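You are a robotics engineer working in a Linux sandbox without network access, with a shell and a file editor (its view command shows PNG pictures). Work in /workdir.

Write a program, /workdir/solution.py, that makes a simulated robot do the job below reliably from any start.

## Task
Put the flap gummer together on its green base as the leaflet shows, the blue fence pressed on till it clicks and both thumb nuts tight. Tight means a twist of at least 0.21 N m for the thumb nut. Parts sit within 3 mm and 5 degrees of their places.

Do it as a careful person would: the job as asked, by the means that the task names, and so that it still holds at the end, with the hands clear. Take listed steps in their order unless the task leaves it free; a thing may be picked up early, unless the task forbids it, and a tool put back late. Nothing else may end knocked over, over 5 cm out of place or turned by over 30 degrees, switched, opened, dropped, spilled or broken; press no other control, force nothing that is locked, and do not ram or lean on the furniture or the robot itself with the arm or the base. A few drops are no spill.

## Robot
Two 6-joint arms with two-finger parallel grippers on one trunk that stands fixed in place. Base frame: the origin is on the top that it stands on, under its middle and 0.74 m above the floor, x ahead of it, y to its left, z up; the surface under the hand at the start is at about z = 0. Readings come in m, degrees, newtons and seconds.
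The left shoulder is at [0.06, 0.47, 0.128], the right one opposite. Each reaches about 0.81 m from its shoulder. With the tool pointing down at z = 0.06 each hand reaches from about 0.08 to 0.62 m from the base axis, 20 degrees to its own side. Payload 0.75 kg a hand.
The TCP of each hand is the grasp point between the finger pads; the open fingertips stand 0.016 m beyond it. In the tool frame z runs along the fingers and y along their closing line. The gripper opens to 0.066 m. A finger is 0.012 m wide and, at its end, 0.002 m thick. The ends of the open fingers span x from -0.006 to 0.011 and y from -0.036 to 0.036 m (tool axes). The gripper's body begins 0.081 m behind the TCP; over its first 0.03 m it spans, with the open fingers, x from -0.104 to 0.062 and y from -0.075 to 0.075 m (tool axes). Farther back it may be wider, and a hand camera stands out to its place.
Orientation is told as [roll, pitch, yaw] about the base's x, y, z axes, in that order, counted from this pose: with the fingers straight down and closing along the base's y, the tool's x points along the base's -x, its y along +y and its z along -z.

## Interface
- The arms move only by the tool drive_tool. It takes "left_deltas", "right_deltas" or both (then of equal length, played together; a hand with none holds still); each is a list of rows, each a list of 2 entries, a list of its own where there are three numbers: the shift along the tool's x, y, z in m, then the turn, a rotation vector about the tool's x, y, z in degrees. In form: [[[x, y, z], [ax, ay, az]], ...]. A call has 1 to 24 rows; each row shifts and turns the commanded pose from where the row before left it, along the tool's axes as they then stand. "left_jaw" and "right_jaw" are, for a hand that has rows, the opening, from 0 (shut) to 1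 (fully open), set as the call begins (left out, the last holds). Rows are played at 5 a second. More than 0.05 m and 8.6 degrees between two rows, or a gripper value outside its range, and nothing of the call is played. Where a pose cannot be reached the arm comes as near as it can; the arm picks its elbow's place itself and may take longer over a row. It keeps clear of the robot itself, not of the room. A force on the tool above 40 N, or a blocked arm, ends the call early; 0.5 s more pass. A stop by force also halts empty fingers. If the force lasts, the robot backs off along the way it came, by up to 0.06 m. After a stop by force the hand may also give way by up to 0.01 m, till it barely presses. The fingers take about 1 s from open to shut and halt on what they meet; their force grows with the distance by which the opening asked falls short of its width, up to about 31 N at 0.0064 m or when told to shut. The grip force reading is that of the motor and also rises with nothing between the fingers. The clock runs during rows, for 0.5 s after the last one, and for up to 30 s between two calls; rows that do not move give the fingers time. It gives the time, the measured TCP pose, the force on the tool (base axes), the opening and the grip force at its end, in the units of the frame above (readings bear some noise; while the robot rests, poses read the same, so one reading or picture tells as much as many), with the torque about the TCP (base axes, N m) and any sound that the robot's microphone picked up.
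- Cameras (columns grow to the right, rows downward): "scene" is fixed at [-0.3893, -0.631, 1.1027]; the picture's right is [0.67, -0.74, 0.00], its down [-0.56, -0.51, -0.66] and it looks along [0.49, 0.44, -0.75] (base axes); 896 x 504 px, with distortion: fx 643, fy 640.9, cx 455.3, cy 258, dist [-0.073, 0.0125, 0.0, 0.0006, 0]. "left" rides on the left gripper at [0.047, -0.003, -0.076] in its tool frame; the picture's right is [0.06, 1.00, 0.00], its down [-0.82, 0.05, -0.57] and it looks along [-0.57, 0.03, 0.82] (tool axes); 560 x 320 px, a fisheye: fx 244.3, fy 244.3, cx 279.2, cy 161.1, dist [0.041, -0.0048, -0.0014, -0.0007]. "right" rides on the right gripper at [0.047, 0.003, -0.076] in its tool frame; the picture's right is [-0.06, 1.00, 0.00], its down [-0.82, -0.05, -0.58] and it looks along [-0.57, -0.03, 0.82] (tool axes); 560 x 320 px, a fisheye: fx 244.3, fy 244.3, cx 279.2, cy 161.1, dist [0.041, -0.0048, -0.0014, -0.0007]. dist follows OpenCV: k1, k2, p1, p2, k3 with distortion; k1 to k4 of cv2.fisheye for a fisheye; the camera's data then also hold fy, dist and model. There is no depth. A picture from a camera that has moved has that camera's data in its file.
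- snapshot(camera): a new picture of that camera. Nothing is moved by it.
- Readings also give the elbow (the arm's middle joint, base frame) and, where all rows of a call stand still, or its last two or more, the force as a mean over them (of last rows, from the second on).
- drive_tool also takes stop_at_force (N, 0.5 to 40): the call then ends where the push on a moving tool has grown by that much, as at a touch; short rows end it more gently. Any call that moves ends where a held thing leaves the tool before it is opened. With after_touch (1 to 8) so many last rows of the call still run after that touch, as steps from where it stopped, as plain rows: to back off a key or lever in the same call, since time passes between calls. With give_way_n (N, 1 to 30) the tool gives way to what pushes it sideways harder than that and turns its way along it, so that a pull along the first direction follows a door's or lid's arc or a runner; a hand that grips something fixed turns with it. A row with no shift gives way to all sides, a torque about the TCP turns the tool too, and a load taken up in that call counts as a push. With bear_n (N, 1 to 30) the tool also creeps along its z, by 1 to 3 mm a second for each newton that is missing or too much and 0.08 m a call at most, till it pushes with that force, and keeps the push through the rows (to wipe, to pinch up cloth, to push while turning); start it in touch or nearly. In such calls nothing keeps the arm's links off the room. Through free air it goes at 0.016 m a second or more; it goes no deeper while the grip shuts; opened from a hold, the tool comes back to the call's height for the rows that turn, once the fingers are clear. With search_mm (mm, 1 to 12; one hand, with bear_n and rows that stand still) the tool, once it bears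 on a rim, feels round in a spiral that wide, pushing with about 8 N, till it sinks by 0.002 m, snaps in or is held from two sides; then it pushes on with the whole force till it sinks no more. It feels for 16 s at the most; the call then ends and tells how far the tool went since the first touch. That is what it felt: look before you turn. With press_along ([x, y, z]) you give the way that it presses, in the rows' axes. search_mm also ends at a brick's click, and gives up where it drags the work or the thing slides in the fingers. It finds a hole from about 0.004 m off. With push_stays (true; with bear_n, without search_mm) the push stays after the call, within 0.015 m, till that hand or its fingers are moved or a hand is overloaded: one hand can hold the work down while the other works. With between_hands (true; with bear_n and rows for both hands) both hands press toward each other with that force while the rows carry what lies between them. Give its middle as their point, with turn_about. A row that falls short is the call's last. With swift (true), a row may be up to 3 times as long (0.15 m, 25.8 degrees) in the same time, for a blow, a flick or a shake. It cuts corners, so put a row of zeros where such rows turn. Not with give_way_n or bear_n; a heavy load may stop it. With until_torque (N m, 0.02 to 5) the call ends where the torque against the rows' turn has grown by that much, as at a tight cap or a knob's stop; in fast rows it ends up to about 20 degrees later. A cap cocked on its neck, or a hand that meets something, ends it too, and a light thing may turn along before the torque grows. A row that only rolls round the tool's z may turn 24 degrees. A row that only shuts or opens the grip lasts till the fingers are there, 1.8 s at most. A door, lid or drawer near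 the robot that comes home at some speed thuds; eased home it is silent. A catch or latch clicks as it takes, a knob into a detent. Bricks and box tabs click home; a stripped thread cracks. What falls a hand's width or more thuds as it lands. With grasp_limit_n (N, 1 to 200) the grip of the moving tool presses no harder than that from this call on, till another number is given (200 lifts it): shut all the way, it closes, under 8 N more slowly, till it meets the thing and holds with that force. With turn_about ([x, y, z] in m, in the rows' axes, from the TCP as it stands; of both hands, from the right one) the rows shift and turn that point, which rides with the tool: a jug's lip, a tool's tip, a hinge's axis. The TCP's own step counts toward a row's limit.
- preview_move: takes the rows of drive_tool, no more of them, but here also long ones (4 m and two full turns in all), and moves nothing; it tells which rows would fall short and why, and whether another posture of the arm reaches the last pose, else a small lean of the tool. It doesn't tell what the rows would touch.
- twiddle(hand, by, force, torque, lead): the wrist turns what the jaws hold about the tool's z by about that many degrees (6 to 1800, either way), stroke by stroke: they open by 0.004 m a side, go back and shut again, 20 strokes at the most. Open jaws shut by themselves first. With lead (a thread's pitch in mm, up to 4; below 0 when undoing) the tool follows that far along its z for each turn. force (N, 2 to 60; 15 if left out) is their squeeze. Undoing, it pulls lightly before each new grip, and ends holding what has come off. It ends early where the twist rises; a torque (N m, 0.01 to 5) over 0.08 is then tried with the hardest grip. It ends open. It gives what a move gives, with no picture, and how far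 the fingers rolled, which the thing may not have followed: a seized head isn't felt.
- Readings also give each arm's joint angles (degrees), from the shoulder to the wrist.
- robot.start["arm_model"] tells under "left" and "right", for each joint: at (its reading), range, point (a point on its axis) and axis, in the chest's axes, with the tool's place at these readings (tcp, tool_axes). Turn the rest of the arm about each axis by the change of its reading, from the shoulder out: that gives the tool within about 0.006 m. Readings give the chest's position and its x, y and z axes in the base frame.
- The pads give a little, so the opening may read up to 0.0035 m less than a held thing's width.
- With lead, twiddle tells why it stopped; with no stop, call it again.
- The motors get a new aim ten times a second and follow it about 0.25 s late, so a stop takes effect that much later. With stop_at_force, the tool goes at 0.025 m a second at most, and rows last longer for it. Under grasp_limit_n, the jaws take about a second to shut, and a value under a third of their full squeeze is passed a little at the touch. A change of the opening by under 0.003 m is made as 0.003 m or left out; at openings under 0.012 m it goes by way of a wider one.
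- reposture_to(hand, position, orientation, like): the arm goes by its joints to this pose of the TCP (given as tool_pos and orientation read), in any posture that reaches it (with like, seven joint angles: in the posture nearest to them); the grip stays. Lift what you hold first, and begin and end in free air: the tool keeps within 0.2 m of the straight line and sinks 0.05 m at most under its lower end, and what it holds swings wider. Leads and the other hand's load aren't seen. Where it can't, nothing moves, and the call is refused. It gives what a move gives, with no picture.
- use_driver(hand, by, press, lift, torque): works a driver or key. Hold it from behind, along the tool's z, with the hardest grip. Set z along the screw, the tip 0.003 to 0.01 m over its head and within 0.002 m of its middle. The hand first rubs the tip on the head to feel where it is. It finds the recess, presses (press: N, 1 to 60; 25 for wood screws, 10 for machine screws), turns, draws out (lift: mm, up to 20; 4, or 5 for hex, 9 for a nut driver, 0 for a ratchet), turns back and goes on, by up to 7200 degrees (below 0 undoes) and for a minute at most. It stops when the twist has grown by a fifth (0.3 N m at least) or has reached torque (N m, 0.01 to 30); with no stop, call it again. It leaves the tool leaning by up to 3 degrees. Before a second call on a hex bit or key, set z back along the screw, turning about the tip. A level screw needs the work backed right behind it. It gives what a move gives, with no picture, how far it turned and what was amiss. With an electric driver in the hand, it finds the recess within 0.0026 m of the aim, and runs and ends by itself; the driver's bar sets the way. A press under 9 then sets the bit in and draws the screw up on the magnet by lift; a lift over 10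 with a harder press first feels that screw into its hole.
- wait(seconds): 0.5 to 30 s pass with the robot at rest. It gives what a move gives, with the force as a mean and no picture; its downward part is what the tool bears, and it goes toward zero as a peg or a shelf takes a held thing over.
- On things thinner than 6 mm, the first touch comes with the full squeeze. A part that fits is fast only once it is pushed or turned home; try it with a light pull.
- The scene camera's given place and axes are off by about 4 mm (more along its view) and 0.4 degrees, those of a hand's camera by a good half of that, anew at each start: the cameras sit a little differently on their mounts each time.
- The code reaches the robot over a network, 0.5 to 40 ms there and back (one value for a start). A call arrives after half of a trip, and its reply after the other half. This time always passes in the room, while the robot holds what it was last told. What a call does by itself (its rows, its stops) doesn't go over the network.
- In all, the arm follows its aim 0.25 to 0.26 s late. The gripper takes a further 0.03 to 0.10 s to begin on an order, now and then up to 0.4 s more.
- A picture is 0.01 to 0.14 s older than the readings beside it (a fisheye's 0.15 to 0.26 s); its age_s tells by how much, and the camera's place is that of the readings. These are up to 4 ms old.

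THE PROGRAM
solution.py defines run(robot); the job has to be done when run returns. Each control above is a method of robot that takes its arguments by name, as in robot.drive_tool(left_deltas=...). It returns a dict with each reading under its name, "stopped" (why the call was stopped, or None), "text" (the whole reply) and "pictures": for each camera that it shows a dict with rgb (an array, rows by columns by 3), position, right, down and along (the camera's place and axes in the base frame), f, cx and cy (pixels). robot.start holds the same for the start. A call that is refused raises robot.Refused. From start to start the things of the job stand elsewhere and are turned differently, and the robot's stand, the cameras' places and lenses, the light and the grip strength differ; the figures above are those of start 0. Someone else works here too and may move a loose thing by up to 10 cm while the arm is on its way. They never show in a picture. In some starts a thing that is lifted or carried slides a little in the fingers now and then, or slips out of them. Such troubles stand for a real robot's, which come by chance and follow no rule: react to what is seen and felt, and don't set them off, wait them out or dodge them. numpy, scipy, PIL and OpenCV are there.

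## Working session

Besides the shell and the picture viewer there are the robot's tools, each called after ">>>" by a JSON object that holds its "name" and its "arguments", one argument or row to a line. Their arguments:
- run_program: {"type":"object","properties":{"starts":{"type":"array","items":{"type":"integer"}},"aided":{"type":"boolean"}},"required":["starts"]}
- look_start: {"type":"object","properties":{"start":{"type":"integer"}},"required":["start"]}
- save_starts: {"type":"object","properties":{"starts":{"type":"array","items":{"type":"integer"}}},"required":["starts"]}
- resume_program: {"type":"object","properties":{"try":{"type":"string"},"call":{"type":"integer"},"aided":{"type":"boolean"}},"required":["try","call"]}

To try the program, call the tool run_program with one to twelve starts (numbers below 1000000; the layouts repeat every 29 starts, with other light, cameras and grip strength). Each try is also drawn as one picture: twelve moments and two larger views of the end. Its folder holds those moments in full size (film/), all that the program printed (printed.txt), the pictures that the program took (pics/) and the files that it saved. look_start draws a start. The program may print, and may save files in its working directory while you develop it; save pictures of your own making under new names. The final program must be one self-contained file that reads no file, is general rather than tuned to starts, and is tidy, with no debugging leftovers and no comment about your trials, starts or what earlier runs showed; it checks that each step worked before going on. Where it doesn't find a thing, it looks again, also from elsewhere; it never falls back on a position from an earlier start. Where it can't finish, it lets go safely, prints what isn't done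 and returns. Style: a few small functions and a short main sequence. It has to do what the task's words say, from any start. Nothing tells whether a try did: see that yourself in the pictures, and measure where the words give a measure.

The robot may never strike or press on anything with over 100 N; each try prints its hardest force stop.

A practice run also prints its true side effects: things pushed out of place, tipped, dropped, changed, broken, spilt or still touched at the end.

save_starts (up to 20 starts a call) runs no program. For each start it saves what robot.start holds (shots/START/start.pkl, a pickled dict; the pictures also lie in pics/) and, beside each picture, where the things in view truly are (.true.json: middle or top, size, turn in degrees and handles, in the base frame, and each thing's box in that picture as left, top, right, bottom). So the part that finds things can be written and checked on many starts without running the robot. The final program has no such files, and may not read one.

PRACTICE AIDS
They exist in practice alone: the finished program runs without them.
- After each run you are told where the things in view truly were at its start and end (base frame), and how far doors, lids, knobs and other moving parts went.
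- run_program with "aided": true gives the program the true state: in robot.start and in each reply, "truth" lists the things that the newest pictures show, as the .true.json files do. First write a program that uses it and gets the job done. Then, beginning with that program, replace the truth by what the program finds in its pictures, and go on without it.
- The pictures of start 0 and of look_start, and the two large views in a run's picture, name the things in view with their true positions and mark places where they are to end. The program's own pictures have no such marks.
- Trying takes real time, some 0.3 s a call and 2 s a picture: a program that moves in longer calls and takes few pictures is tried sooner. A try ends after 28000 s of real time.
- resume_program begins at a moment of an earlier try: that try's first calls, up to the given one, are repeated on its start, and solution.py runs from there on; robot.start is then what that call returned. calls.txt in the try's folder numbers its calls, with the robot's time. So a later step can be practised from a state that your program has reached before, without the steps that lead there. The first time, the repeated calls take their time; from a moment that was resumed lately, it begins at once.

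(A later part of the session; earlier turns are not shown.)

```bash
cd /workdir && cat src/c_vision.py
```

```text
# ---------------------------------------------------------------- pictures

class View:
    """A picture, scaled so that the table reads (1, 1, 1), with its camera and what hides parts of it."""

    def __init__(self, picture, camera, hiding=()):
        self.pose, self.hiding = camera, list(hiding)
        self.focal = np.array([picture['f'], picture['fy']])
        self.centre = np.array([picture['cx'], picture['cy']])
        self.dist, self.fisheye = np.array(picture['dist'], float), picture['model'] == 'fisheye'
        self.rgb, self.range = picture['rgb'], 0.6 if self.fisheye else 3.0
        self.size = np.array(self.rgb.shape[1::-1])
        self.image = self.rgb.astype(np.float32) / self.table_colour()
        self.slopes = {}

    def lens(self, square):
        k = self.dist if self.fisheye else np.r_[self.dist[[0, 1, 4]], 0]
        return 1 + square * (k[0] + square * (k[1] + square * (k[2] + square * k[3])))

    def project(self, points):
        """Pixels of points in the room."""
        X = (points - self.pose[:3, 3]) @ self.pose[:3, :3]
        r = np.hypot(X[..., 0], X[..., 1]) + 1e-9
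        off_axis = np.minimum(np.arctan2(r, X[..., 2]), 1.5 if self.fisheye else 1.0)
        a = off_axis if self.fisheye else np.tan(off_axis)
        return X[..., :2] * (a * self.lens(a * a) / r)[..., None] * self.focal + self.centre

    def rays(self, pixels):
        m = (pixels - self.centre) / self.focal
        a = r = norm(m, axis=-1) + 1e-9
        for _ in range(4):
            a = r / self.lens(np.minimum(a * a, 2.2))
        a = a if self.fisheye else np.arctan(a)
        return np.concatenate([m * (np.sin(a) / r)[..., None], np.cos(a)[..., None]], -1) @ self.pose[:3, :3].T

    def ground(self, pixels, z=0.0):
        """Where the rays of these pixels meet the level z."""
        rays, eye = self.rays(pixels), self.pose[:3, 3]
        return eye + rays * ((z - eye[2]) / np.minimum(rays[..., 2], -0.02))[..., None]

    def inside(self, pixels, margin=3):
        within = ((pixels >= margin) & (pixels < self.size - 1 - margin)).all(-1)
        return within & (norm(pixels - self.centre, axis=-1) < 276 - margin) if self.fisheye else within

    def grid(self, gap):
        return np.stack(np.meshgrid(*(np.arange(0, n, gap) for n in self.size)), -1)

    def table_colour(self):
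        spots = self.ground(self.grid(4))
        rgb = self.rgb[::4, ::4].astype(np.float32) + 1
        tint = rgb[..., 2] / rgb[..., 0]
        likely = (abs(spots[..., 0] - 0.27) < 0.33) & (abs(spots[..., 1]) < 0.7) & (tint > 0.62) & (tint < 1.0)
        likely &= rgb[..., 1] > 0.62 * np.percentile(rgb[..., 1], 92)
        return np.median(rgb[likely] if likely.sum() > 50 else rgb.reshape(-1, 3), axis=0)

    @cached_property
    def clear(self):
        """Which pixels show the room, and not the fingers or the lens's rim."""
        pixels = self.grid(4).astype(float) + 1.5
        hidden = self.trace(self.rays(pixels).reshape(-1, 3), self.hiding)[1].reshape(pixels.shape[:2]) >= 0
        hidden = cv2.dilate((hidden | ~self.inside(pixels, 0)).astype(np.uint8), np.ones((3, 3)))
        return cv2.resize(1 - hidden, tuple(self.size), interpolation=cv2.INTER_NEAREST).astype(np.float32)

    def slope(self, blur):
        """Colour gradients along the columns and rows, scaled to the height of a step."""
        if blur not in self.slopes:
            soft = cv2.GaussianBlur(self.image, (0, 0), blur) * np.hypot(blur, 1.3) * 2.5 / 8
            self.slopes[blur] = np.stack([cv2.Sobel(soft, -1, 1, 0), cv2.Sobel(soft, -1, 0, 1)], 2)
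        return self.slopes[blur]

    def trace(self, rays, bodies):
        """For each ray: the distance to the nearest body, that body's number, its colour and its normal."""
        depth, which = np.full(len(rays), np.inf), np.full(len(rays), -1)
        colour, normal = np.tile(SHADED_TABLE, (len(rays), 1)), np.tile(UP, (len(rays), 1))
        for index, (shape, T) in enumerate(bodies):
            d, face = shape.cast(apply(inv(T), self.pose[:3, 3]), rays @ T[:3, :3])
            hit = d < depth
            depth[hit], which[hit] = d[hit], index
            colour[hit] = np.array([COLOURS[name][:4] for name in shape.colours])[shape.owner[face[hit]]]
            normal[hit] = shape.normals[face[hit]] @ T[:3, :3].T if shape.faceted else UP
        colour[:, :3] *= 0.68 + 0.32 * normal[:, 2:]
        return depth, which, colour, normal


class Edges:
    """Points along the visible edges of some bodies, with the step in colour to expect across each."""

    def __init__(self, view, bodies, around=(), gap=2.5, most=900):
        eye = view.pose[:3, 3]
        ends = np.vstack([apply(T, shape.ends[shape.outline(apply(inv(T), eye))]) for shape, T in bodies])
        tips = view.project(ends)
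        length = np.minimum(norm(tips[:, 1] - tips[:, 0], axis=1), 500)
        total = np.r_[0, np.cumsum(length)]
        marks = np.arange(gap / 2, total[-1], max(gap, total[-1] / most / 3))
        i = np.searchsorted(total, marks) - 1
        along = ends[i, 1] - ends[i, 0]
        points = ends[i, 0] + along * ((marks - total[i]) / length[i])[:, None]
        keep = view.inside(view.project(points))
        points, along = points[keep], along[keep]
        pixels = view.project(points)
        across = unit(view.project(points + 1e-3 * along) - pixels)[:, ::-1] * [1, -1]
        rays = view.rays(pixels + np.array([0, -1, 1])[:, None, None] * across).reshape(-1, 3)
        depth, which, colour, normal = (a.reshape(3, len(points), *a.shape[1:])
                                        for a in view.trace(rays, [*bodies, *around]))
        distance = norm(points - eye, axis=1)
        ours = (which >= 0) & (which < len(bodies))
        keep = (depth[0] > distance - 1.2 * MM) & ours[1:].any(0) & (ours | (depth > distance - 4 * MM)).all(0)
        change = colour[2, :, :3] - colour[1, :, :3]
        keep &= (norm(change, axis=1) > 0.12) | ((normal[1] * normal[2]).sum(1) < 0.7)
        for margin in (-3, 3):
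            keep[keep] = view.trace(view.rays(pixels[keep] + margin * across[keep]), view.hiding)[1] < 0
        self.points, self.pixels, self.across = points[keep], pixels[keep], across[keep]
        change = change[keep]
        self.expected = unit(change - 0.7 * change.mean(1, keepdims=True))
        self.height = (change * self.expected).sum(1)
        self.sure = np.minimum(self.height / 0.18, 1) * colour[1:, keep, 3].min(0)
        shaded = self.points[:, 2] < min(ends[..., 2].min() + 2.5 * MM, 9 * MM)
        self.weight = np.where(shaded, 0.25, 1.0) * (self.sure + 0.2)

    def response(self, steps):
        """How well measured colour steps (edge by sample by 3) fit the expected ones."""
        signed = (steps * self.expected[:, None]).sum(-1)
        return self.sure[:, None] * signed + (1 - self.sure[:, None]) * norm(steps, axis=-1)

    def motion(self, view, frame):
        """Pixel shifts of the points for each of the six small motions of a frame."""
        local = apply(inv(frame), self.points)
        moved = [view.project(apply(frame @ step(d), local)) for d in np.eye(6) * 1e-5]
        return (np.stack(moved, -1) - self.pixels[..., None]) / 1e-5

    def match(self, view, reach):
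        """Distance across each edge to the step that fits best, and that step's height."""
        offsets = np.arange(-reach - 0.5, reach + 0.51, 0.5)
        where = (self.pixels[:, None] + offsets[:, None] * self.across[:, None]).astype(np.float32)
        slopes = view.slope(0.8)
        steps = sum(cv2.remap(slopes[:, :, k], where, None, cv2.INTER_CUBIC) * self.across[:, k, None, None]
                    for k in (0, 1))
        g = np.maximum(self.response(steps), 0)
        before, here, after = g[:, :-2], g[:, 1:-1], g[:, 2:]
        peaks = ((here >= before) & (here > after)) * here
        best = (np.sqrt(peaks) * np.exp(-0.8 * (offsets[1:-1] / reach) ** 2)).argmax(1)
        fine = 0.25 * (before - after) / np.minimum(before - 2 * here + after, -1e-6)
        rows = np.arange(len(best))
        return offsets[1:-1][best] + np.clip(fine[rows, best], -0.3, 0.3), peaks[rows, best]


def spread(shift, turn):
    """The covariance of a pose that may be off by so many mm and degrees, about or along each axis."""
    return np.diag(np.r_[np.ones(3) * shift * MM, np.ones(3) * turn * DEG] ** 2)


def seen_from(T, doubt):
    """The covariance of a frame's pose, turned into that of a frame that rides on it at T."""
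    slopes = vector(inv(T) @ np.array([step(d) for d in np.eye(6) * 1e-4]) @ T).T / 1e-4
    return slopes @ doubt @ slopes.T


class Fit:
    """A fitted pose, with its information matrix and the share and number of edge points that agree."""

    def __init__(self, T, information=np.zeros((6, 6)), share=0.0, count=0):
        self.pose, self.information, self.share, self.count = T, information, share, count


def search_edges(view, edges, frame, doubt):
    """The small motion of a frame that lays the edges best on the picture, by sampling ever more narrowly."""
    random = np.random.default_rng(0)
    pick = np.sort(random.permutation(len(edges.points))[:260])
    motion, sure = edges.motion(view, frame)[pick], edges.sure[pick, None]
    height, across = edges.height[pick, None], edges.across[pick]
    mean, root = np.zeros(6), np.linalg.cholesky(doubt)
    for count in (1500, 700, 400, 300, 300):
        blur = np.clip(np.median(norm(motion @ root, axis=(1, 2))) / 4, 1, 4).round()
        tries = np.vstack([mean, mean + random.normal(size=(count, 6)) @ root.T])
        at = edges.pixels[pick, :, None] + motion @ tries.T
        u, v = (np.clip(at[:, k] + 0.5, 0, view.size[k] - 1).astype(int) for k in (0, 1))
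        steps = np.einsum('ptkc,pk->ptc', view.slope(blur)[v, u], across.astype(np.float32))
        signed = np.einsum('ptc,pc->pt', steps, edges.expected[pick])
        response = sure * signed + (1 - sure) * norm(steps, axis=-1)
        weight = np.sqrt(height + 0.1) * edges.weight[pick, None]
        score = (weight * np.tanh(1.5 * response / (height + 0.15))).sum(0) / weight.sum()
        score -= 0.004 * (tries @ inv(doubt) * tries).sum(1)
        best = tries[np.argsort(-score)[:count // 40]]
        mean = best[:3].mean(0)
        root = np.linalg.cholesky(0.9 * np.cov(best.T) + 0.1 * root @ root.T)
    return best[0]


def fit_pose(view, bodies, doubt, around=(), coarse=True):
    """Move bodies together till their edges lie on the picture. doubt: the covariance of the first one's pose."""
    first = frame = bodies[0][1]
    for reach in ((None, 3.5, 2.5, 2.0) if coarse else (3.5, 2.5, 2.0)):
        edges = Edges(view, [(shape, frame @ inv(first) @ T) for shape, T in bodies], around)
        if len(edges.points) < 12:
            return Fit(first)
        if reach is None:
            frame = frame @ step(search_edges(view, edges, frame, doubt))
            continue
        offset, height = edges.match(view, reach)
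        slope = np.einsum('pk,pkm->pm', edges.across, edges.motion(view, frame))
        weight, change = np.clip((height - 0.02) / 0.14, 0, 1) * edges.weight, np.zeros(6)
        prior, gone = inv(doubt), vector(inv(first) @ frame)
        for _ in range(8):
            robust = weight / (1 + ((offset - slope @ change) / (0.22 * reach)) ** 2)
            information = slope.T @ (slope * robust[:, None])
            change = np.linalg.solve(information + prior, slope.T @ (robust * offset) - prior @ gone)
        frame = frame @ step(change)
        agree = (abs(offset - slope @ change) < 1.0) & (height > 0.025 + 0.2 * edges.height * edges.sure)
        result = Fit(frame, information, np.average(agree, weights=edges.weight), agree.sum())
    return result


def likeness(image, name):
    """How well each pixel has a colour of the kit, from 0 to 1."""
    *colour, _, hue_range, light_range = COLOURS[name]
    total = image.sum(-1, keepdims=True) + 0.02
    hue = ((image / total - np.float32(colour) / sum(colour)) ** 2).sum(-1) / hue_range ** 2
    light = np.log(total[..., 0] / sum(colour)) ** 2 / light_range ** 2
    return 1 / (1 + (hue + light) ** 2)


def match_probes(probes, yaws, cell):
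    """The best sum of probes (map, x, y, weight) about each cell of some maps, and the turn at which it comes."""
    pad = int(max(np.hypot(x, y) for _, x, y, _ in probes) / cell) + 2
    padded = {id(layer): np.pad(layer.astype(np.float32), pad) for layer, *_ in probes}
    h, w = probes[0][0].shape
    best, turn = np.zeros((2, h, w), np.float32)
    for yaw in yaws:
        score = np.zeros_like(best)
        for layer, x, y, weight in probes:
            j, i = (apply(flat(yaw=yaw), np.array([x, y, 0]))[:2] / cell).round().astype(int) + pad
            cv2.scaleAdd(padded[id(layer)][i:i + h, j:j + w], weight, score, score)
        turn[score > best], best = yaw, np.maximum(best, score)
    return best, turn


def spot(view, kind, middle, reach, most=4, covers=()):
    """Likely poses, with scores, of a kind that lies within reach of a point: by its colour, outline and holes."""
    length, width, top = kind.face
    cell = 2.5 * MM if kind.holes is not None else width / 12
    steps = np.arange(-reach - length / 2, reach + length / 2, cell)
    cells = np.stack(np.meshgrid(middle[0] + steps, middle[1] + steps, top), -1)[:, :, 0].astype(np.float32)
    pixels = view.project(cells).astype(np.float32)
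    clear = view.clear.copy()
    for shape, T in covers:
        cv2.fillConvexPoly(clear, cv2.convexHull(view.project(apply(T, shape.ends[:72, 0])).astype(np.int32)), 0)
    seen = cv2.remap(clear, pixels, None, cv2.INTER_NEAREST) * (norm(cells - view.pose[:3, 3], axis=-1) < view.range)
    x, y, w, h = cv2.boundingRect(seen.astype(np.uint8))
    if min(w, h) < 8:
        return []
    cells, pixels, seen = (a[y:y + h, x:x + w] for a in (cells, pixels, seen))
    image = cv2.remap(view.image, pixels, None, cv2.INTER_LINEAR)
    like = (likeness(image, kind.colour) - 0.5) * seen
    face, rim = cv2.blur(like, (int(0.4 * width / cell) * 2 + 1,) * 2), cv2.blur(like, (3, 3))
    along, gap = np.linspace(-1, 1, int(length / width) + 1), 2.2 * cell
    probes = [(face, a * (length - width) / 2, 0, 1 / len(along)) for a in along]
    probes += [(rim, a * length * 0.4, s * (width / 2 + gap), -0.1) for a in (-1, 0, 1) for s in BOTH]
    probes += [(rim, s * (length / 2 + gap), t * width / 4, -0.1) for s in BOTH for t in BOTH]
    if kind.holes is not None:
        grey = image.mean(-1) + 0.03
        dots = 1 - grey / cv2.morphologyEx(grey, cv2.MORPH_CLOSE, cv2.getStructuringElement(cv2.MORPH_ELLIPSE, (7, 7)))
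        dots = np.minimum(cv2.GaussianBlur(dots * seen, (0, 0), 1.0), 0.4)
        probes += [(dots, s * kind.holes * MM, 0, 0.6) for s in BOTH]
    yaws = np.linspace(-0.1, 0.1, 5) if kind is BASE else np.arange(0, np.pi, 3.5 * cell / length)
    best, turn = match_probes(probes, yaws, cell)
    peaks = (best >= cv2.dilate(best, np.ones((9, 9)))) & (best > 0.3) & (norm(cells[..., :2] - middle[:2], axis=-1) < reach)
    found = sorted(zip(best[peaks], turn[peaks], cells[peaks]), key=lambda peak: -peak[0])[:most]
    return [(score, flat(*at[:2], kind.rise, yaw)) for score, yaw, at in found]


def colour_match(view, shape, T, around):
    """How well the picture has the shape's colours where the shape would show."""
    corners = view.project(apply(T, shape.ends[:, 0]))
    pixels = np.stack(np.meshgrid(*np.linspace(corners.min(0), corners.max(0), 40).T), -1).reshape(-1, 2)
    pixels = pixels[view.inside(pixels)]
    _, which, colour, _ = view.trace(view.rays(pixels), [(shape, T), *around, *view.hiding])
    u, v = pixels.round().astype(int).T
    scores = []
    for name in set(shape.colours) - {'steel', 'hole'}:
        shown = (which == 0) & (norm(unit(colour[:, :3]) - unit(np.array(COLOURS[name][:3])), axis=1) < 1e-3)
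        if shown.sum() > 5:
            scores.append(likeness(view.image[v[shown], u[shown]], name).mean())
    return np.prod(scores) ** (1 / len(scores)) if scores else 0.0


def fit_part(view, kind, T, around=(), slide=4, depth=3, tilt=1, ways=(0,)):
    """Fit a part that lies near the pose T, trying it turned in the given ways. The share also tells its colour."""
    fits = []
    for way in ways:
        start = T @ flat(yaw=way)
        doubt = spread([slide, slide, 1], [min(tilt, 2), tilt, 3.5])
        ray = unit(apply(inv(start), view.pose[:3, 3]))
        doubt[:3, :3] += np.outer(ray, ray) * (depth * MM / ray[2]) ** 2
        fit = fit_pose(view, [(kind.shape, start)], doubt, around)
        fit.colour = colour_match(view, kind.shape, fit.pose, around)
        fits.append(fit)
    return max(fits, key=lambda fit: fit.share * fit.count ** 0.5 * (fit.colour + 0.2))
```

```bash
cd /workdir && cat src/d_arm.py src/e_room.py
```

```text
# ---------------------------------------------------------------- arms

STILL = [[0, 0, 0], [0, 0, 0]]
LIMITS = np.array([[-75.7, -40, 20, -85, 15, -168], [75.7, 79, 160, 85, 123, 168]]) * DEG


def hand_balls():
    """Balls that fill the shut hand, with some room to spare round its body: x, y, z, radius and the finger's side."""
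    balls = [(x, y, -84, 19, 0) for x in (-7, 7) for y in np.linspace(-63, 63, 8)]
    balls += [(x, y, -101, 18, 0) for x in (-68, -83, -98) for y in (-11, 11)]
    balls += [(52, 0, -82, 15, 0), (40, 0, -98, 22, 0), (-5, 0, -114, 42, 0), (-85, 0, -122, 36, 0)]
    balls += [(0, 0, z, 42, 0) for z in (-150, -185, -220)]
    for z in (14.5, 11, 6, 0, -8, -18, -30, -43, -58):
        t = min((16 - z) / 61, 1.1)
        r = max(0.4 + 11 * t, 1.2)
        balls += [(x, s * (4 * t + r), z, r, s) for x in np.linspace(r - 4 - 16 * t, 10 + 16 * t - r, 3) for s in BOTH]
    return np.array(balls) * [MM, MM, MM, MM, 1]


HAND = hand_balls()


def about(axis, angles):
    """Rotation matrices about the y (1) or z (2) axis."""
    R = np.zeros(np.shape(angles) + (3, 3))
    i, j = (axis + 1) % 3, (axis + 2) % 3
    R[..., axis, axis] = 1
    R[..., i, i] = R[..., j, j] = np.cos(angles)
    R[..., j, i] = np.sin(angles)
    R[..., i, j] = -R[..., j, i]
    return R


class Linkage:
    """An arm's geometry. Its six angles: swivel, upper arm from upright, elbow, forearm roll, wrist, hand roll."""

    def __init__(self, start, side):
        model = start['arm_model'][side]
        chain = np.array([model['point'][1], model['point'][3], model['point'][5], model['tcp']])
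        self.shoulder = chain[0] + start['chest position']
        self.upper, self.fore, self.hand = norm(np.diff(chain, axis=0), axis=1)

    def joints(self, q):
        """Elbow, wrist and the forearm's axes."""
        swivel = about(2, q[..., 0])
        forearm = swivel @ about(1, q[..., 1] + q[..., 2])
        elbow = self.shoulder + self.upper * (swivel @ about(1, q[..., 1]))[..., 2]
        return elbow, elbow + self.fore * forearm[..., 2], forearm

    def forward(self, q):
        _, wrist, forearm = self.joints(q)
        T = np.tile(np.eye(4), q.shape[:-1] + (1, 1))
        T[..., :3, :3] = forearm @ about(2, q[..., 3]) @ about(1, q[..., 4]) @ about(2, q[..., 5])
        T[..., :3, 3] = wrist + self.hand * T[..., :3, 2]
        return T

    def inverse(self, T):
        """Angles for tool poses; out of reach, the elbow comes out straight."""
        x, y, z = np.moveaxis(T[..., :3, 3] - self.hand * T[..., :3, 2] - self.shoulder, -1, 0)
        a, b = self.upper, self.fore
        elbow = np.arccos(np.clip((x * x + y * y + z * z - a * a - b * b) / (2 * a * b), -1, 1))
        upper = np.arctan2(np.hypot(x, y), z) - np.arctan2(b * np.sin(elbow), a + b * np.cos(elbow))
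        swivel = np.arctan2(y, x)
        M = (about(2, swivel) @ about(1, upper + elbow)).swapaxes(-1, -2) @ T[..., :3, :3]
        return np.stack([swivel, upper, elbow, np.arctan2(M[..., 1, 2], M[..., 0, 2]),
                         np.arccos(np.clip(M[..., 2, 2], -1, 1)), np.arctan2(M[..., 2, 1], -M[..., 2, 0])], -1)

    def clearance(self, q, width, things, load=np.zeros((0, 3)), most=0.04):
        """The least gap to some things in each posture, for the arm and the points of a load in its hand."""
        tool, (elbow, wrist, _) = self.forward(q), self.joints(q)
        hand = np.vstack([HAND, np.pad(load, ((0, 0), (0, 2)))])
        local = hand[:, :3] + np.multiply.outer(width, np.outer(hand[:, 4], [0, 0.5, 0]))
        corner = self.shoulder + (about(2, q[:, 0]) @ about(1, q[:, 1] - 0.2))[..., 2] * 0.3
        links = [corner, *(elbow + (wrist - elbow) * t for t in np.linspace(0, 0.85, 6))]
        balls = np.concatenate([local @ tool[:, :3, :3].swapaxes(1, 2) + tool[:, None, :3, 3], np.stack(links, 1)], 1)
        return clearance(balls, np.r_[hand[:, 3], [0.045] * len(links)], things, most)


def camera_pose(picture):
    u, _, v = np.linalg.svd(np.array([picture['right'], picture['down'], picture['along']]).T)
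    T = pose(picture['position'])
    T[:3, :3] = u @ v
    return T


class Arm(Linkage):
    """One arm. The motors' angles are in read; q and tool are what they truly stand for."""

    def __init__(self, robot, side):
        super().__init__(robot.start, side)
        self.robot, self.side = robot, side
        self.offsets, self.sightings, self.postures = np.zeros(7), [], []
        self.take(robot.start)
        self.command, self.adrift, self.learned = self.read, True, np.zeros((2, 6))
        self.part = self.held = self.grip = self.span = None
        picture = robot.start['pictures'][side]
        self.nominal = self.mount = inv(self.tool) @ camera_pose(picture)
        view = View(picture, self.mount)
        fingers = fit_pose(view, [(finger_shape(self.width), np.eye(4))], spread(3, 0.12))
        self.mount = inv(fingers.pose) @ self.mount
        self.window = View(picture, self.mount, [(finger_shape(self.width), np.eye(4))])
        self.openness = np.minimum(cv2.distanceTransform(np.pad(self.window.clear, 1).astype(np.uint8), cv2.DIST_L2, 3) / 25, 1)

    def take(self, reply):
        turn = Rotation.from_euler('xyz', reply[self.side + '_orientation'], degrees=True).as_rotvec()
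        self.read = self.inverse(pose(reply[self.side + '_tool_pos'], turn) @ DOWN)
        self.width, self.reply = reply[self.side + '_width'], reply

    def error(self, q, offsets=None):
        """How far the joints are from their readings: a constant part, and a sag that grows with the reach."""
        offsets = self.offsets if offsets is None else offsets
        error = q * 0 + offsets[:6]
        error[..., 1] += offsets[6] * (np.sin(q[..., 1]) - 0.4)
        return error

    @property
    def q(self):
        return self.read + self.error(self.read)

    @property
    def tool(self):
        return self.forward(self.q)

    def room(self, q):
        """How far each joint is from the end of its range."""
        return np.minimum(q - self.error(q) - LIMITS[0], LIMITS[1] - q + self.error(q))

    def allows(self, q):
        return self.room(q).min(-1) > 0

    def call(self, control, **arguments):
        """Use one of the robot's controls; gives why it stopped short, if it did."""
        try:
            self.take(getattr(self.robot, control)(**arguments))
        except self.robot.Refused as refusal:
            raise Trouble(f'{control} was refused: {refusal}')
        why = self.reply['stopped'] or next((text for name, text in self.reply.items() if 'out of reach' in name), None)
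        if why:
            self.command, self.adrift = self.read, True
        return why

    def rows(self, aims):
        """Rows for drive_tool that lead the motors by the joints through some angles."""
        path = [self.command]
        for aim in aims:
            line = self.forward(np.linspace(path[-1], aim, 21))
            d = vector(inv(line[:-1]) @ line[1:]) * 20
            count = max(norm(d[:, :3], axis=1).max() / 0.042, norm(d[:, 3:], axis=1).max() / (8.2 * DEG))
            path += list(np.linspace(path[-1], aim, int(count) + 2)[1:])
        poses = self.forward(np.array(path))
        return [[d[:3].tolist(), (d[3:] / DEG).tolist()] for d in (vector(inv(a) @ b) for a, b in zip(poses, poses[1:]))]

    def play(self, aims=(), hold=0, jaw=None, **options):
        """Aim the motors at these angles in turn, then stand for some rows."""
        rows = self.rows(aims) + [STILL] * hold
        if jaw is not None:
            options[self.side + '_jaw'] = float(min(jaw / 0.066, 1))
        for first in range(0, len(rows), 24):
            if why := self.call('drive_tool', **{self.side + '_deltas': rows[first:first + 24]}, **options):
                raise Trouble(f'the {self.side} arm stopped: {why}')
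        self.command = aims[-1] if len(aims) else self.command
        if abs(self.command - self.read).max() > 6 * DEG:
            self.command, self.adrift = self.read, True
            raise Trouble(f'the {self.side} arm did not get where it was sent')

    def lead(self, q, way):
        """How far a motor's aim has to be ahead of its joint: against the load, and against friction on its way."""
        upper, fore = np.sin(q[..., 1, None]), np.sin(q[..., 1, None] + q[..., 2, None])
        load = [0, 0.49, 0.12, 0, 0, 0] - upper * [0, 0.95, 0, 0, 0, 0] - fore * [0, 1.08, 0.77, 0, 0, 0]
        friction = [0.24, 0.4, 0.48, 0.12, 0.17, 0.28] + abs(upper) * [0, 0.53, 0, 0, 0, 0]
        return load * DEG + self.learned[0] + way * np.maximum(friction * DEG + self.learned[1], 0)

    def steer(self, postures, learn=False, **options):
        """Take the joints through some postures; in free air, learn from how short of the last one they end."""
        q = np.vstack([self.q, *postures])
        way = np.clip(np.diff(q, axis=0) * len(postures) / (0.05 * DEG), -1, 1)
        self.play(q[1:] - self.error(q[1:]) + self.lead(q[1:], way), **options)
        short = np.clip(q[-1] - self.q, -0.4 * DEG, 0.4 * DEG)
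        if learn and not self.adrift:
            self.learned += 0.25 * np.array([short, short * way[-1]])

    def lose_command(self):
        """After a call that moved the aim by itself: guess it from the readings, as after a move down."""
        down = self.inverse(raised(self.tool, -2 * MM)) - self.q
        self.command, self.adrift = self.read + self.lead(self.q, np.clip(down / (0.05 * DEG), -1, 1)), True

    def swing(self, postures, **options):
        """Go briskly by the joints through some postures, after making sure of the motors' aim."""
        if self.adrift:
            aim = self.forward(self.command)
            turn = Rotation.from_matrix((aim @ DOWN)[:3, :3]).as_euler('xyz', degrees=True)
            self.adrift = False
            self.call('reposture_to', hand=self.side, position=aim[:3, 3].tolist(), orientation=turn.tolist(),
                      like=self.reply[self.side + '_joint angles'])
        self.steer(postures, **options)

    def glide(self, T, pace=8 * MM, learn=True, **options):
        """Go gently and straight to a pose."""
        d = vector(inv(self.tool) @ T)
        count = int(max(norm(d[:3]), norm(d[3:]) * 0.15) / pace) + 1
        q = self.inverse(np.array([self.tool @ step(d * k) for k in np.linspace(0, 1, count + 1)]))
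        if (self.room(q[-1]) < np.array([-0.6, -2, -7, -20, -2, -6]) * DEG).any() or abs(np.diff(q, axis=0)).max() > 1:
            raise Trouble(f'the {self.side} arm does not reach')
        self.steer(q[1:], learn, **options)

    def trim(self, goal, held, tolerance):
        """Turn the wrist's joints, which move finest, till a dip would bring a held frame to a goal. Gives the steps."""
        for count in range(6):
            q, change = self.q, np.zeros(6)
            for _ in range(2):
                frames = self.forward(q + change + np.eye(7, 6, -1) * 1e-4) @ held
                misses = vector(inv(goal) @ frames)[:, [0, 1, 2, 5]] * [1, 1, 1, 0.06]
                slopes = (misses[1:] - misses[0]).T / 1e-4 * [0, 1, 0, 1, 1, 1]
                change -= np.linalg.solve(slopes.T @ slopes + np.eye(6) * 1e-4, slopes.T @ misses[0])
            change[1] = 0
            say('      trim', (change / DEG).round(2), (slopes @ change / MM).round(1))  # dev
            if norm((slopes @ change)[[0, 1, 3]]) < tolerance:
                break
            self.steer([q + np.clip(change, -2 * DEG, 2 * DEG)], learn=True)
        return count

    def dip(self, depth, learn=False):
        """Lower the hand by the upper arm alone, which adds no error to the side."""
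        turn = depth / norm(self.tool[:2, 3] - self.shoulder[:2]) * np.eye(6)[1]
        self.steer(np.linspace(self.q, self.q + turn, int(abs(depth) / (4 * MM)) + 2)[1:], learn)

    def bear(self, force, rows, **options):
        """Press straight down, going as far as that takes it."""
        below = self.inverse(raised(self.tool, -0.02))
        way = unit(apply(inv(self.forward(self.read)), self.forward(below - self.error(below))[:3, 3]))
        if not self.call('drive_tool', **{self.side + '_deltas': [STILL] * rows}, bear_n=force, press_along=way.tolist(), **options):
            self.lose_command()
        say('      bear', force, options, brief(self.reply, self.side))  # dev

    def look(self):
        picture = self.robot.snapshot(camera=self.side)['pictures'][self.side]
        self.read = self.inverse(camera_pose(picture) @ inv(self.nominal))
        return View(picture, self.tool @ self.mount, [(finger_shape(self.width), self.tool)])

    def note(self, view, fit):
        """Keep a sighting of the base, in place of any from much the same posture."""
        slopes = vector(inv(fit.pose) @ self.forward(self.q + np.eye(6) * 1e-4) @ inv(self.tool) @ fit.pose).T / 1e-4
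        noise = inv(fit.information + np.eye(6) * 100) + slopes @ slopes.T * (0.2 * DEG) ** 2 + np.eye(6) * 1e-7
        self.sightings = [s for s in self.sightings if abs(s[0] - self.read).max() > 0.1]
        self.sightings.append((self.read, inv(self.tool) @ fit.pose, inv(np.linalg.cholesky(noise))))

    def misses(self, offsets, base):
        """How badly offsets and a pose of the base explain the sightings, in standard deviations."""
        prior = offsets / np.array([1.5, 1.5, 1.5, 2.5, 2.5, 2.5, 1]) / DEG
        if not self.sightings:
            return prior
        read, seen, weight = map(np.array, zip(*self.sightings))
        misses = np.einsum('nij,nj->ni', weight, vector(inv(self.forward(read + self.error(read, offsets)) @ seen) @ base))
        return np.r_[prior, (misses / (1 + (misses ** 2).sum(1, keepdims=True) / 30) ** 0.25).ravel()]


def calibrate(arms, base):
    """Fit both arms' joint offsets and the base's place to all sightings of the base; gives that place."""
    def misses(x):
        return np.concatenate([arm.misses(own, flat(x[0], x[1], 0, x[2])) for arm, own in zip(arms, x[3:].reshape(2, -1))])

    x = least_squares(misses, np.r_[base[:2, 3], heading(base), arms[0].offsets, arms[1].offsets], x_scale=0.01, max_nfev=10).x
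    arms[0].offsets, arms[1].offsets = x[3:].reshape(2, -1)
    return flat(x[0], x[1], 0, x[2])


# ---------------------------------------------------------------- the room

def upright(height, T, pad):
    return Thing(Shape(slab(1, 1, 0, height, 'black')), T, pad)


def level_at(height):
    return Thing(Shape(slab(4000, 4000, -1000, 0, 'table')), flat(z=height))


class Room:
    """A chart of where the table is bare, and the walls, leaflets and parts of the robot that stand on it."""

    CELL = 5 * MM

    def __init__(self, arms):
        self.cells = np.stack(np.meshgrid(np.arange(-0.15, 0.95, self.CELL), np.arange(-0.9, 1.0, self.CELL), 0), -1)[:, :, 0]
        self.sum, self.weight = np.zeros((2, *self.cells.shape[:2]))
        self.known = self.sum > 0
        self.robot = [upright(20, flat(), 0.054), upright(70, flat(), 0.042), upright(500, flat(z=0.095) @ tilted(lean=-19), 0.03)]
        plate = Shape(slab(204, 90, 0, 20, 'black'), slab(90, 204, 0, 20, 'black'), slab(160, 160, 0, 20, 'black'))
        for arm in arms:
            self.robot += [Thing(plate, flat(*arm.shoulder[:2])), upright(90, flat(*arm.shoulder[:2]), 0.07)]
        self.span = abs(arms[0].shoulder[1]) + 0.105

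    def chart(self, view):
        pixels = view.project(self.cells).astype(np.float32)
        distance = norm(self.cells - view.pose[:3, 3], axis=-1)
        weight = cv2.remap(view.clear, pixels, None, cv2.INTER_NEAREST) * (distance < view.range + 0.1) / distance ** 8
        self.sum += weight * cv2.remap(likeness(cv2.GaussianBlur(view.image, (0, 0), 1), 'table'), pixels, None, cv2.INTER_LINEAR)
        self.weight += weight
        self.bare = cv2.morphologyEx((self.sum > 0.62 * self.weight).astype(np.uint8), cv2.MORPH_OPEN, np.ones((2, 2))) > 0
        self.erase([])
        x, y, _ = self.cells[self.free > 0.02].T
        self.corner = np.array([max(x.max(), 0.6), max(y.max(), self.span - 0.02)]) + 0.02
        walls = Shape(box(0, 1000, -3000, 1000, -1000, 2000, 'table'), box(-3000, 1000, 0, 1000, -1000, 2000, 'table'))
        self.things = [*self.robot, Thing(walls, flat(*self.corner)), *self.leaflets()]

    def erase(self, things):
        """Take things that are known by themselves off the chart, with their shadows."""
        self.known |= clearance(self.cells[:, :, None] + 0.01 * UP, 0, things) < 0.02
        self.free = cv2.distanceTransform((self.bare | self.known).astype(np.uint8), cv2.DIST_L2, 5) * self.CELL

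    def leaflets(self):
        """Leaflets lean back toward the wall from a long straight edge with bare table before it and at its ends."""
        layer = cv2.GaussianBlur(np.where(self.weight > 0, self.bare - 0.5, 0), (0, 0), 1.5)
        probes = [(layer, x, y, weight / 27) for y in np.linspace(-0.19, 0.19, 9)
                  for x, weight in ((-0.01, 1), (0.01, -1), (0.06, -0.5), (0.12, -0.5))]
        probes += [(layer, 0.015, s * y, weight / 9) for s in BOTH for y, weight in ((0.222, 1), (0.198, -1))]
        best, turn = match_probes(probes, np.arange(-10, 10.1) * DEG, self.CELL)
        best *= abs(self.corner[0] - 0.22 - self.cells[..., 0]) < 0.11
        peaks = (best >= cv2.dilate(best, np.ones((81, 41)))) & (best > 0.4)
        sheet = Shape(box(0, 100, -212, 212, 0, 305, 'white'))
        return [Thing(sheet, flat(*at, yaw) @ tilted(lean=26)) for at, yaw in zip(self.cells[peaks], turn[peaks])]

    def room_at(self, points):
        """How far these points are from anything but bare table."""
        j, i, _ = np.moveaxis(((points - self.cells[0, 0]) / self.CELL).round().astype(int), -1, 0)
        return self.free[np.clip(i, 0, self.free.shape[0] - 1), np.clip(j, 0, self.free.shape[1] - 1)]
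```

```bash
cd /workdir && cat src/f_bench.py src/g_plan.py
```

```text
# ---------------------------------------------------------------- the bench

LEVERS = np.array([0.45, 0.45, 0.3, 0.2, 0.2, 0.14])


class Part(Thing):
    def __init__(self, kind, T):
        super().__init__(kind.shape, T)
        self.kind, self.seat = kind, None

    @property
    def middle(self):
        return self.pose[:3, 3]


class Bench:
    """The arms, and all that is known of what lies around them."""

    def __init__(self, robot):
        self.robot, self.random = robot, np.random.default_rng(0)
        self.arms = [Arm(robot, side) for side in ('left', 'right')]
        self.room, self.base, self.parts, self.headroom, self.busy = Room(self.arms), None, [], 0.16, None
        self.lost = {}
        picture = robot.start['pictures']['scene']
        self.scene = View(picture, camera_pose(picture))
        self.room.chart(self.scene)

    def loose(self, kind=None):
        return [part for part in self.parts if not part.seat and kind in (None, part.kind)]

    def forget(self, part):
        self.parts.remove(part)
        self.lost[part.kind] = part.middle

    def built(self):
        """The base and what sits on it, as shapes and poses."""
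        return [(BASE.shape, self.base), *((part.shape, self.base @ part.seat.pose) for part in self.parts if part.seat)]

    def lying(self, but=None):
        held = [arm.part for arm in self.arms]
        return [part for part in self.loose() if part is not but and part not in held]

    def bodies(self, near, but=None):
        """Shapes and poses that may hide what lies at a point."""
        bodies = self.built() + [(part.shape, part.pose) for part in self.lying(but)]
        return [(shape, T) for shape, T in bodies if norm(T[:2, 3] - near[:2]) < 0.13 + norm(shape.high[:2])]

    def obstacles(self, but=None, floor=-4 * MM):
        built = [] if self.base is None else [Thing(*body) for body in self.built()]
        return [level_at(floor), *self.room.things, *built, *self.lying(but)]

    def route(self, arm, goal, width):
        """Postures that lead to a goal by a short way that keeps well clear of everything."""
        things, load = self.obstacles(floor=self.headroom), apply(arm.held, arm.part.shape.dots) if arm.part else np.zeros((0, 3))
        ways = arm.forward(arm.q + self.random.uniform(-0.6, 1.6, (150, 1)).clip(0, 1) * (goal - arm.q))
        ways[:, :2, 3] += (arm.shoulder[:2] - ways[:, :2, 3]) * self.random.uniform(-0.1, 0.3, (150, 1))
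        ways[:, 2, 3] += self.random.uniform(0.02, 0.18, 150)
        nodes = arm.inverse(ways)
        nodes = nodes[arm.allows(nodes)]
        nodes = np.vstack([arm.q, goal, nodes[arm.clearance(nodes, width, things, load) > 0.025][:30]])
        length = norm((nodes[:, None] - nodes) * LEVERS, axis=-1) + 1e-3
        cost, gaps = length + 0.05, {}
        while True:
            before, path = dijkstra(cost, indices=1, return_predecessors=True)[1], [0]
            while path[-1] != 1:
                path.append(before[path[-1]])
            legs = list(zip(path, path[1:]))
            if all(leg in gaps for leg in legs):
                break
            for i, j in set(legs) - set(gaps):
                gap = arm.clearance(np.linspace(nodes[i], nodes[j], int(length[i, j] / 0.015) + 3), width, things, load)
                gaps[i, j] = gaps[j, i] = gap
                cost[i, j] = cost[j, i] = cost[i, j] + length[i, j] * 20 * np.mean((np.maximum(0.03 - gap, 0) / 0.02) ** 3)
        gap = np.concatenate([gaps[leg] for leg in legs])
        if gap.min() < min(0, gap[0] - 5 * MM):
            raise Trouble(f'no clear way for the {arm.side} arm')
        return nodes[path[1:]]

    def travel(self, arm, goal, jaw=None):
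        """Take an arm to a posture, with the other one out of the way."""
        self.park(self.arms[arm is self.arms[0]])
        arm.swing(self.route(arm, goal, max(arm.width, jaw or 0)), jaw=jaw, hold=1)

    def park(self, arm):
        if abs(arm.tool[1, 3]) < 0.37 or arm.tool[2, 3] < 0.2:
            goal = arm.inverse(flat(0.33, 0.87 * arm.shoulder[1], 0.25) @ DOWN)
            arm.swing(self.route(arm, np.r_[goal[:5], np.clip(arm.q[5], -1, 1)], arm.width))

    def outlooks(self, arm):
        """Postures high over the table with the hand pointing down."""
        swivels = np.sign(arm.shoulder[1]) * np.arange(-73, 18, 15) * DEG
        tools = [flat(*arm.shoulder[:2], 0.23, swivel) @ flat(reach, yaw=roll * DEG) @ DOWN
                 for swivel in swivels for reach in (0.26, 0.34, 0.42) for roll in range(-160, 161, 40)]
        q = arm.inverse(np.array(tools))
        q = q[arm.allows(q)]
        return q[arm.clearance(q, 0.066, self.obstacles()) > 0.03]

    def look_over(self, points, wanted, arms=None):
        """Look from a new posture that shows much of some points. Gives the arm, its view and how well each shows."""
        choices = []
        for arm in arms or self.arms:
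            q = self.outlooks(arm)
            local = (points - arm.forward(q)[:, None, :3, 3]) @ arm.forward(q)[:, :3, :3]
            pixels = arm.window.project(local).astype(np.float32)
            shown = cv2.remap(arm.openness, pixels, None, cv2.INTER_NEAREST)
            shown *= np.minimum(0.37 / norm(local - arm.mount[:3, 3], axis=-1), 1) ** 5
            gain = shown @ wanted / (1 + 0.5 * norm((q - arm.q) * LEVERS, axis=1))
            for earlier in arm.postures:
                gain *= 1 - 0.8 * np.exp(-(norm((q - earlier) * LEVERS, axis=1) / 0.15) ** 2)
            best = gain.argmax()
            choices.append((gain[best] * (1.0 if arm is self.busy else 0.7), arm, q[best], shown[best]))
        _, arm, q, shown = max(choices, key=lambda choice: choice[0])
        self.busy, arm.postures = arm, [*arm.postures[-15:], q]
        self.travel(arm, q, jaw=0.066)
        return arm, arm.look(), shown

    def patch(self, middle, reach):
        """Points on the table within reach of a point and of an arm."""
        cells = self.room.cells[::7, ::7].reshape(-1, 3)
        reached = np.any([norm(cells[:, :2] - arm.shoulder[:2], axis=1) < 0.66 for arm in self.arms], axis=0)
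        cells = cells[reached & (norm(cells[:, :2] - middle[:2], axis=1) < reach) & (cells[:, 0] > -0.05)]
        return cells[clearance(cells[:, None], 0, self.room.things) > 0]


# ---------------------------------------------------------------- finding things

def fit_base(bench, view, T, slide, turn, around=()):
    """Fit the base, with what is built on it, near the pose T."""
    bodies = [(BASE.shape, T), *((part.shape, T @ part.seat.pose) for part in bench.parts if part.seat)]
    fit = fit_pose(view, bodies, spread(slide, turn), around, coarse=False)
    for _ in range(2):
        if fit.share < 0.75:
            again = fit_pose(view, [(shape, fit.pose @ inv(T) @ at) for shape, at in bodies], spread(slide, turn), around)
            fit = max(fit, again, key=lambda fit: fit.share)
    return fit


def find_base(bench):
    """Find the base, and from several views of it learn how far each arm's joints are from their readings."""
    guesses = spot(bench.scene, BASE, np.array([0.3, 0.0]), 0.4)
    aim = guesses[0][1] if guesses else None
    for arm in bench.arms:
        for _ in range(12):
            points = bench.patch(np.array([0.3, 0.0]), 0.3) if aim is None else apply(aim, BASE.shape.dots[::10])
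            _, view, _ = bench.look_over(points, np.ones(len(points)), [arm])
            for _, T in spot(view, BASE, points.mean(0), 0.3, 1):
                fit = fit_base(bench, view, T, 9, 2.5)
                fit = fit_pose(view, [(BASE.shape, fit.pose)], spread(4, 1), coarse=False)
                if fit.share > 0.6 and fit.count > 150:
                    arm.note(view, fit)
                    aim = bench.base = calibrate(bench.arms, fit.pose)
            if len(arm.sightings) >= 4:
                break
        else:
            raise Trouble(f'the {arm.side} hand does not see the green base')


def level(kind, T):
    """The pose T without the tilt that a part at rest cannot have."""
    return flat(*T[:3, 3], heading(T)) @ pose(turn=(0, -np.arcsin(T[2, 0]) * kind.rolls, 0))


def recognise(bench, view, kind, T, but=None):
    """Fit a part that was spotted at T; the fit's quality is 0 unless it is convincing."""
    ways = (0, np.pi) if kind.symmetry == 1 else (0,)
    around = bench.bodies(T[:3, 3], but)
    if kind.rolls:
        fit = fit_part(view, kind, T, around, 4, 14, 7, ways)
        fit = fit_part(view, kind, level(kind, fit.pose), around, 2, 6, 4)
    else:
        fit = fit_part(view, kind, T, around, 4 + 4 * (kind is REST), 3, 0.7, ways)
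    fit.quality = fit.share * fit.colour ** 0.5 * min(fit.count / 60, 1) ** 0.5 * (fit.share > 0.62 and fit.colour > 0.25)
    return fit


def claimed(bench, kind, T):
    """Whether a known part of the same colour lies at this place."""
    alike = [Thing(part.shape, bench.base @ part.seat.pose) if part.seat else part
             for part in bench.parts if part.kind.colour == kind.colour]
    return clearance(T[None, None, :3, 3] + UP * (kind.face[2] / 2 - kind.rise), 0, alike)[0] < 6 * MM


def missing(bench, kind):
    return kind.count - sum(part.kind is kind for part in bench.parts)


def gather(bench, views, kinds, middle, reach):
    """Add the parts of these kinds that show best in some views, as far as any are missing."""
    for kind in kinds:
        rollers = [(part.shape, part.pose) for part in bench.lying() if part.kind.rolls]
        spots = [(score, view, T) for view in views if missing(bench, kind)
                 for score, T in spot(view, kind, middle, reach, covers=rollers)]
        spots = [found for found in sorted(spots, key=lambda found: -found[0]) if not claimed(bench, kind, found[2])]
        fits, tried = [], []
        for score, view, T in spots:
            if sum(norm(T[:2, 3] - at) < 0.02 for at in tried) < 3 and len(tried) < 6 + 4 * missing(bench, kind):
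                tried.append(T[:2, 3])
                fit = recognise(bench, view, kind, T)
                fits.append((fit.quality * score, level(kind, fit.pose)))
        for quality, T in sorted(fits, key=lambda fit: -fit[0]):
            if quality > 0.2 and missing(bench, kind) and not claimed(bench, kind, T):
                bench.parts.append(Part(kind, T))


def survey(bench):
    """Look over all the table around the base, chart it and find the parts."""
    views, middle = [], bench.base[:3, 3]
    points = bench.patch(middle, 0.58)
    unseen = np.ones(len(points))
    while unseen.mean() > 0.05 and len(views) < 24:
        _, view, shown = bench.look_over(points, unseen)
        unseen *= 1 - 0.9 * shown
        views.append(view)
        bench.room.chart(view)
        unseen *= clearance(points[:, None], 0, bench.room.things) > 0
    gather(bench, views, KINDS, middle, 0.6)
    bench.room.erase([Thing(BASE.shape, bench.base), *bench.parts])
    bench.headroom = 0.035


def search(bench, kind, near, reaches=(0.13, 0.3, 0.6)):
    """Look for a missing part, in ever wider circles round a point. Gives whether it was found."""
    count = missing(bench, kind)
    for reach in reaches:
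        points = bench.patch(near, reach)
        unseen = np.ones(len(points))
        for _ in range(3 + int(40 * reach ** 2)):
            _, view, shown = bench.look_over(points, unseen)
            unseen *= 1 - 0.7 * shown
            gather(bench, [view], [kind], near, reach + 0.05)
            if missing(bench, kind) < count:
                return True
    return False


# ---------------------------------------------------------------- planning

LIFT = 0.06


def ease(arm, tools, rise, opening, things):
    """How easily the arm holds each of some poses and goes straight up from it: 0 at best, -inf if it cannot."""
    heights = np.linspace(0, rise, int(rise / 0.035) + 2)
    q = arm.inverse(np.stack([raised(tools, height) for height in heights], -3))
    room = arm.room(q).min(-2) / DEG
    able = (room.min(-1) > 0) & (np.ptp(q[..., 5], axis=-1) < 1)
    q, opening = q[able], np.broadcast_to(opening, able.shape)[able].repeat(len(heights))
    gap = arm.clearance(q.reshape(-1, 6), opening, things, most=5 * MM).reshape(len(q), len(heights)).min(1)
    strain = (np.maximum([2.5, 0, 25, 0, 4, 18] - room[able], 0) / [1.2, 1, 12, 1, 3, 15]).sum(1)
    score = np.full(able.shape, -np.inf)
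    score[able] = np.where(gap > 0, -(3.5 - gap / MM * 0.7) ** 2 - strain ** 2, -np.inf)
    return score


def opening(width):
    return np.minimum(width + 18 * MM, 66 * MM)


def picking(arm, kind, poses, things, grips=slice(None), turns=slice(None)):
    """Ease of picking a part up from each pose, with each turn of its symmetry and each grip."""
    tools = poses[:, None, None] @ kind.turns[turns, None] @ kind.grips[grips]
    return ease(arm, tools, LIFT, opening(kind.widths[grips]), things) + kind.turn_merit[turns, None]


def putting(arm, kind, poses, rise, things, grips=slice(None)):
    """Ease of putting a part down at each pose with each grip."""
    return ease(arm, poses[:, None] @ kind.grips[grips], rise, kind.widths[grips] + 8 * MM, things)


class Move:
    """Which arm carries a part, by which turn and grip, and to where: a seat, or else a pose on the table."""

    def __init__(self, score, arm=None, part=None, turn=0, grip=0, goal=None, seat=None):
        self.score, self.arm, self.part, self.turn, self.grip, self.goal, self.seat = score, arm, part, turn, grip, goal, seat


def best_of(moves):
    return max([Move(-np.inf), *moves], key=lambda move: move.score)


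def scatter(bench, kind, points):
    """Poses of a part that stands at each point, turned at random, and its dots."""
    poses = np.array([flat(*at, bench.random.uniform(-np.pi, np.pi)) for at in points + UP * kind.rise])
    return poses, kind.shape.dots @ poses[:, :3, :3].swapaxes(1, 2) + poses[:, None, :3, 3]


def free_spots(bench, kind, things, aside):
    """Poses at which a part can lie, and how good each is: on bare table or, for a moment, on a board of the gummer."""
    cells = bench.patch(bench.base[:3, 3], 0.5)
    cells = cells[bench.room.room_at(cells) > 0.02]
    odds = 0.15 + np.exp(-(cells[:, 1] / 0.12) ** 2)
    at = bench.random.choice(cells, 1500, p=odds / odds.sum()) + bench.random.uniform(-0.018, 0.018, (1500, 3)) * [1, 1, 0]
    poses, dots = scatter(bench, kind, at)
    gap = np.minimum(bench.room.room_at(dots).min(1), clearance(dots, 0, things[1:]) - 5 * MM)
    spots, scores = [poses[gap > 0.01]], [-((0.03 - gap[gap > 0.01].clip(max=0.03)) / 0.012) ** 2]
    for board in [part for part in bench.parts if part.seat and part.kind in (FEED, DELIVERY) and not aside]:
        top = bench.base @ board.seat.pose @ flat(z=board.kind.face[2])
        poses, dots = scatter(bench, kind, apply(top, bench.random.uniform(-1, 1, (150, 3)) * [0.03, 0.004, 0]))
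        fits = (abs(apply(inv(top), dots)[..., 1]).max(1) < 0.022) & (clearance(dots + 5 * MM * UP, 0, things) > 4 * MM)
        spots, scores = [*spots, poses[fits]], [*scores, np.full(fits.sum(), -3)]
    return np.concatenate(spots), np.concatenate(scores)


def to_come(bench, kind):
    """What will stand on the base by the time the last part of a kind is needed."""
    last = max(index for index, seat in enumerate(LEAFLET) if seat.kind is kind)
    return [Thing(BASE.shape, bench.base), *(Thing(seat.kind.shape, bench.base @ seat.pose) for seat in LEAFLET[:last])]


def plan(bench, part, seat, things, direct=True):
    """The best next move of a part toward its seat: straight there, or by way of a free spot on the table."""
    kind, moves, first, last = part.kind, [], {}, {}
    seats = bench.base @ seat.pose @ (kind.turns if kind is NUT else kind.turns[:1])
    for arm in bench.arms:
        first[arm] = picking(arm, kind, part.pose[None], things)[0] + kind.merit
        last[arm] = putting(arm, kind, seats, seat.hover, things, kind.seating)
        totals = first[arm][:, None, kind.seating] + last[arm]
        turn, at, grip = np.unravel_index(totals.argmax(), totals.shape)
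        moves += direct * [Move(totals.max(), arm, part, turn, kind.seating[grip], seats[at], seat)]
        last[arm] = last[arm].max(0) + kind.merit[kind.seating]
    if best_of(moves).score > max(scores.max() for scores in last.values()) - 5:
        return best_of(moves)
    spots, onward = free_spots(bench, kind, things, not direct)
    fixed = [thing for thing in things if not isinstance(thing, Part)] + ([] if direct else to_come(bench, kind))
    ahead = [np.full(len(spots), -60)]
    for arm, scores in last.items():
        grips = np.argsort(-scores)[:8 if kind is not NUT else 1]
        again = picking(arm, kind, spots, fixed, kind.seating[grips], slice(kind.symmetry))
        ahead.append((again.max(1) + scores[grips]).max(1))
    onward = onward + np.max(ahead, axis=0) - 3 - 2 * norm(spots[:, :2, 3] - bench.base[:2, 3], axis=1)
    best = np.argsort(-onward)[:250]
    for arm, picks in first.items():
        grips = np.argsort(-picks.max(0))[:12]
        totals = putting(arm, kind, spots[best], LIFT, things, grips) + picks.max(0)[grips] + onward[best, None]
        at, grip = np.unravel_index(totals.argmax(), totals.shape)
        moves.append(Move(totals.max(), arm, part, picks[:, grips[grip]].argmax(), grips[grip], spots[best[at]]))
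    return best_of(moves)


def hemmed_in(bench, part):
    """Whether a part would be much harder to take once the parts before it are built up."""
    now, later = (max((picking(arm, part.kind, part.pose[None], things) + part.kind.merit).max() for arm in bench.arms)
                  for things in (bench.obstacles(part), bench.obstacles(part) + to_come(bench, part.kind)))
    return later < now - 6


def lying_on(bench, thing):
    """The loose parts that lie on a thing, or reach well over it."""
    length, width, _ = (thing.shape.high - thing.shape.low) / MM
    middle = (thing.shape.high + thing.shape.low) / 2 * [1, 1, 0]
    above = Thing(Shape(slab(length, width, -100, 200, 'white')), thing.pose @ pose(middle))
    return [part for part in bench.lying(thing) if part.kind is not REST and part.middle[2] > thing.pose[2, 3] + 5 * MM
            and clearance(apply(part.pose, part.shape.dots * [1, 0.3, 1])[None], 0, [above])[0] < -2 * MM]


def set_aside(bench, part):
    """The best move that takes a part out of the way, or else what lies on it."""
    part = [*lying_on(bench, part), part][0]
    return plan(bench, part, next(seat for seat in LEAFLET if seat.kind is part.kind), bench.obstacles(part), direct=False)


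def next_move(bench, seat):
    """What to carry next so as to fill a seat: a part for it, or one that is in the way."""
    on_base = lying_on(bench, Thing(BASE.shape, bench.base))
    parts = [part for part in on_base if part.kind is seat.kind] or bench.loose(seat.kind)
    if not parts:
        raise Trouble(f'no {seat.kind.name} is to be seen')
    best = best_of(plan(bench, part, seat, bench.obstacles(part)) for part in parts)
    part = best.part or parts[0]
    near = [other for other in bench.loose() if other.kind is not REST and norm(other.middle - bench.base[:3, 3]) < 0.28]
    hemmed = [other for other in near if seat is LEAFLET[0] and hemmed_in(bench, other)]
    for other in on_base + hemmed + lying_on(bench, part):
        move = set_aside(bench, other)
        if move.part and other is not part:
            return move
    if best.score < -20:
        for other in sorted(bench.lying(part), key=lambda other: norm(other.middle - part.middle))[:3]:
            things = [thing for thing in bench.obstacles(part) if thing is not other]
            if other.kind is not REST and plan(bench, part, seat, things).score > best.score + 10:
                move = set_aside(bench, other)
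                if move.part:
                    return move
    return best
```

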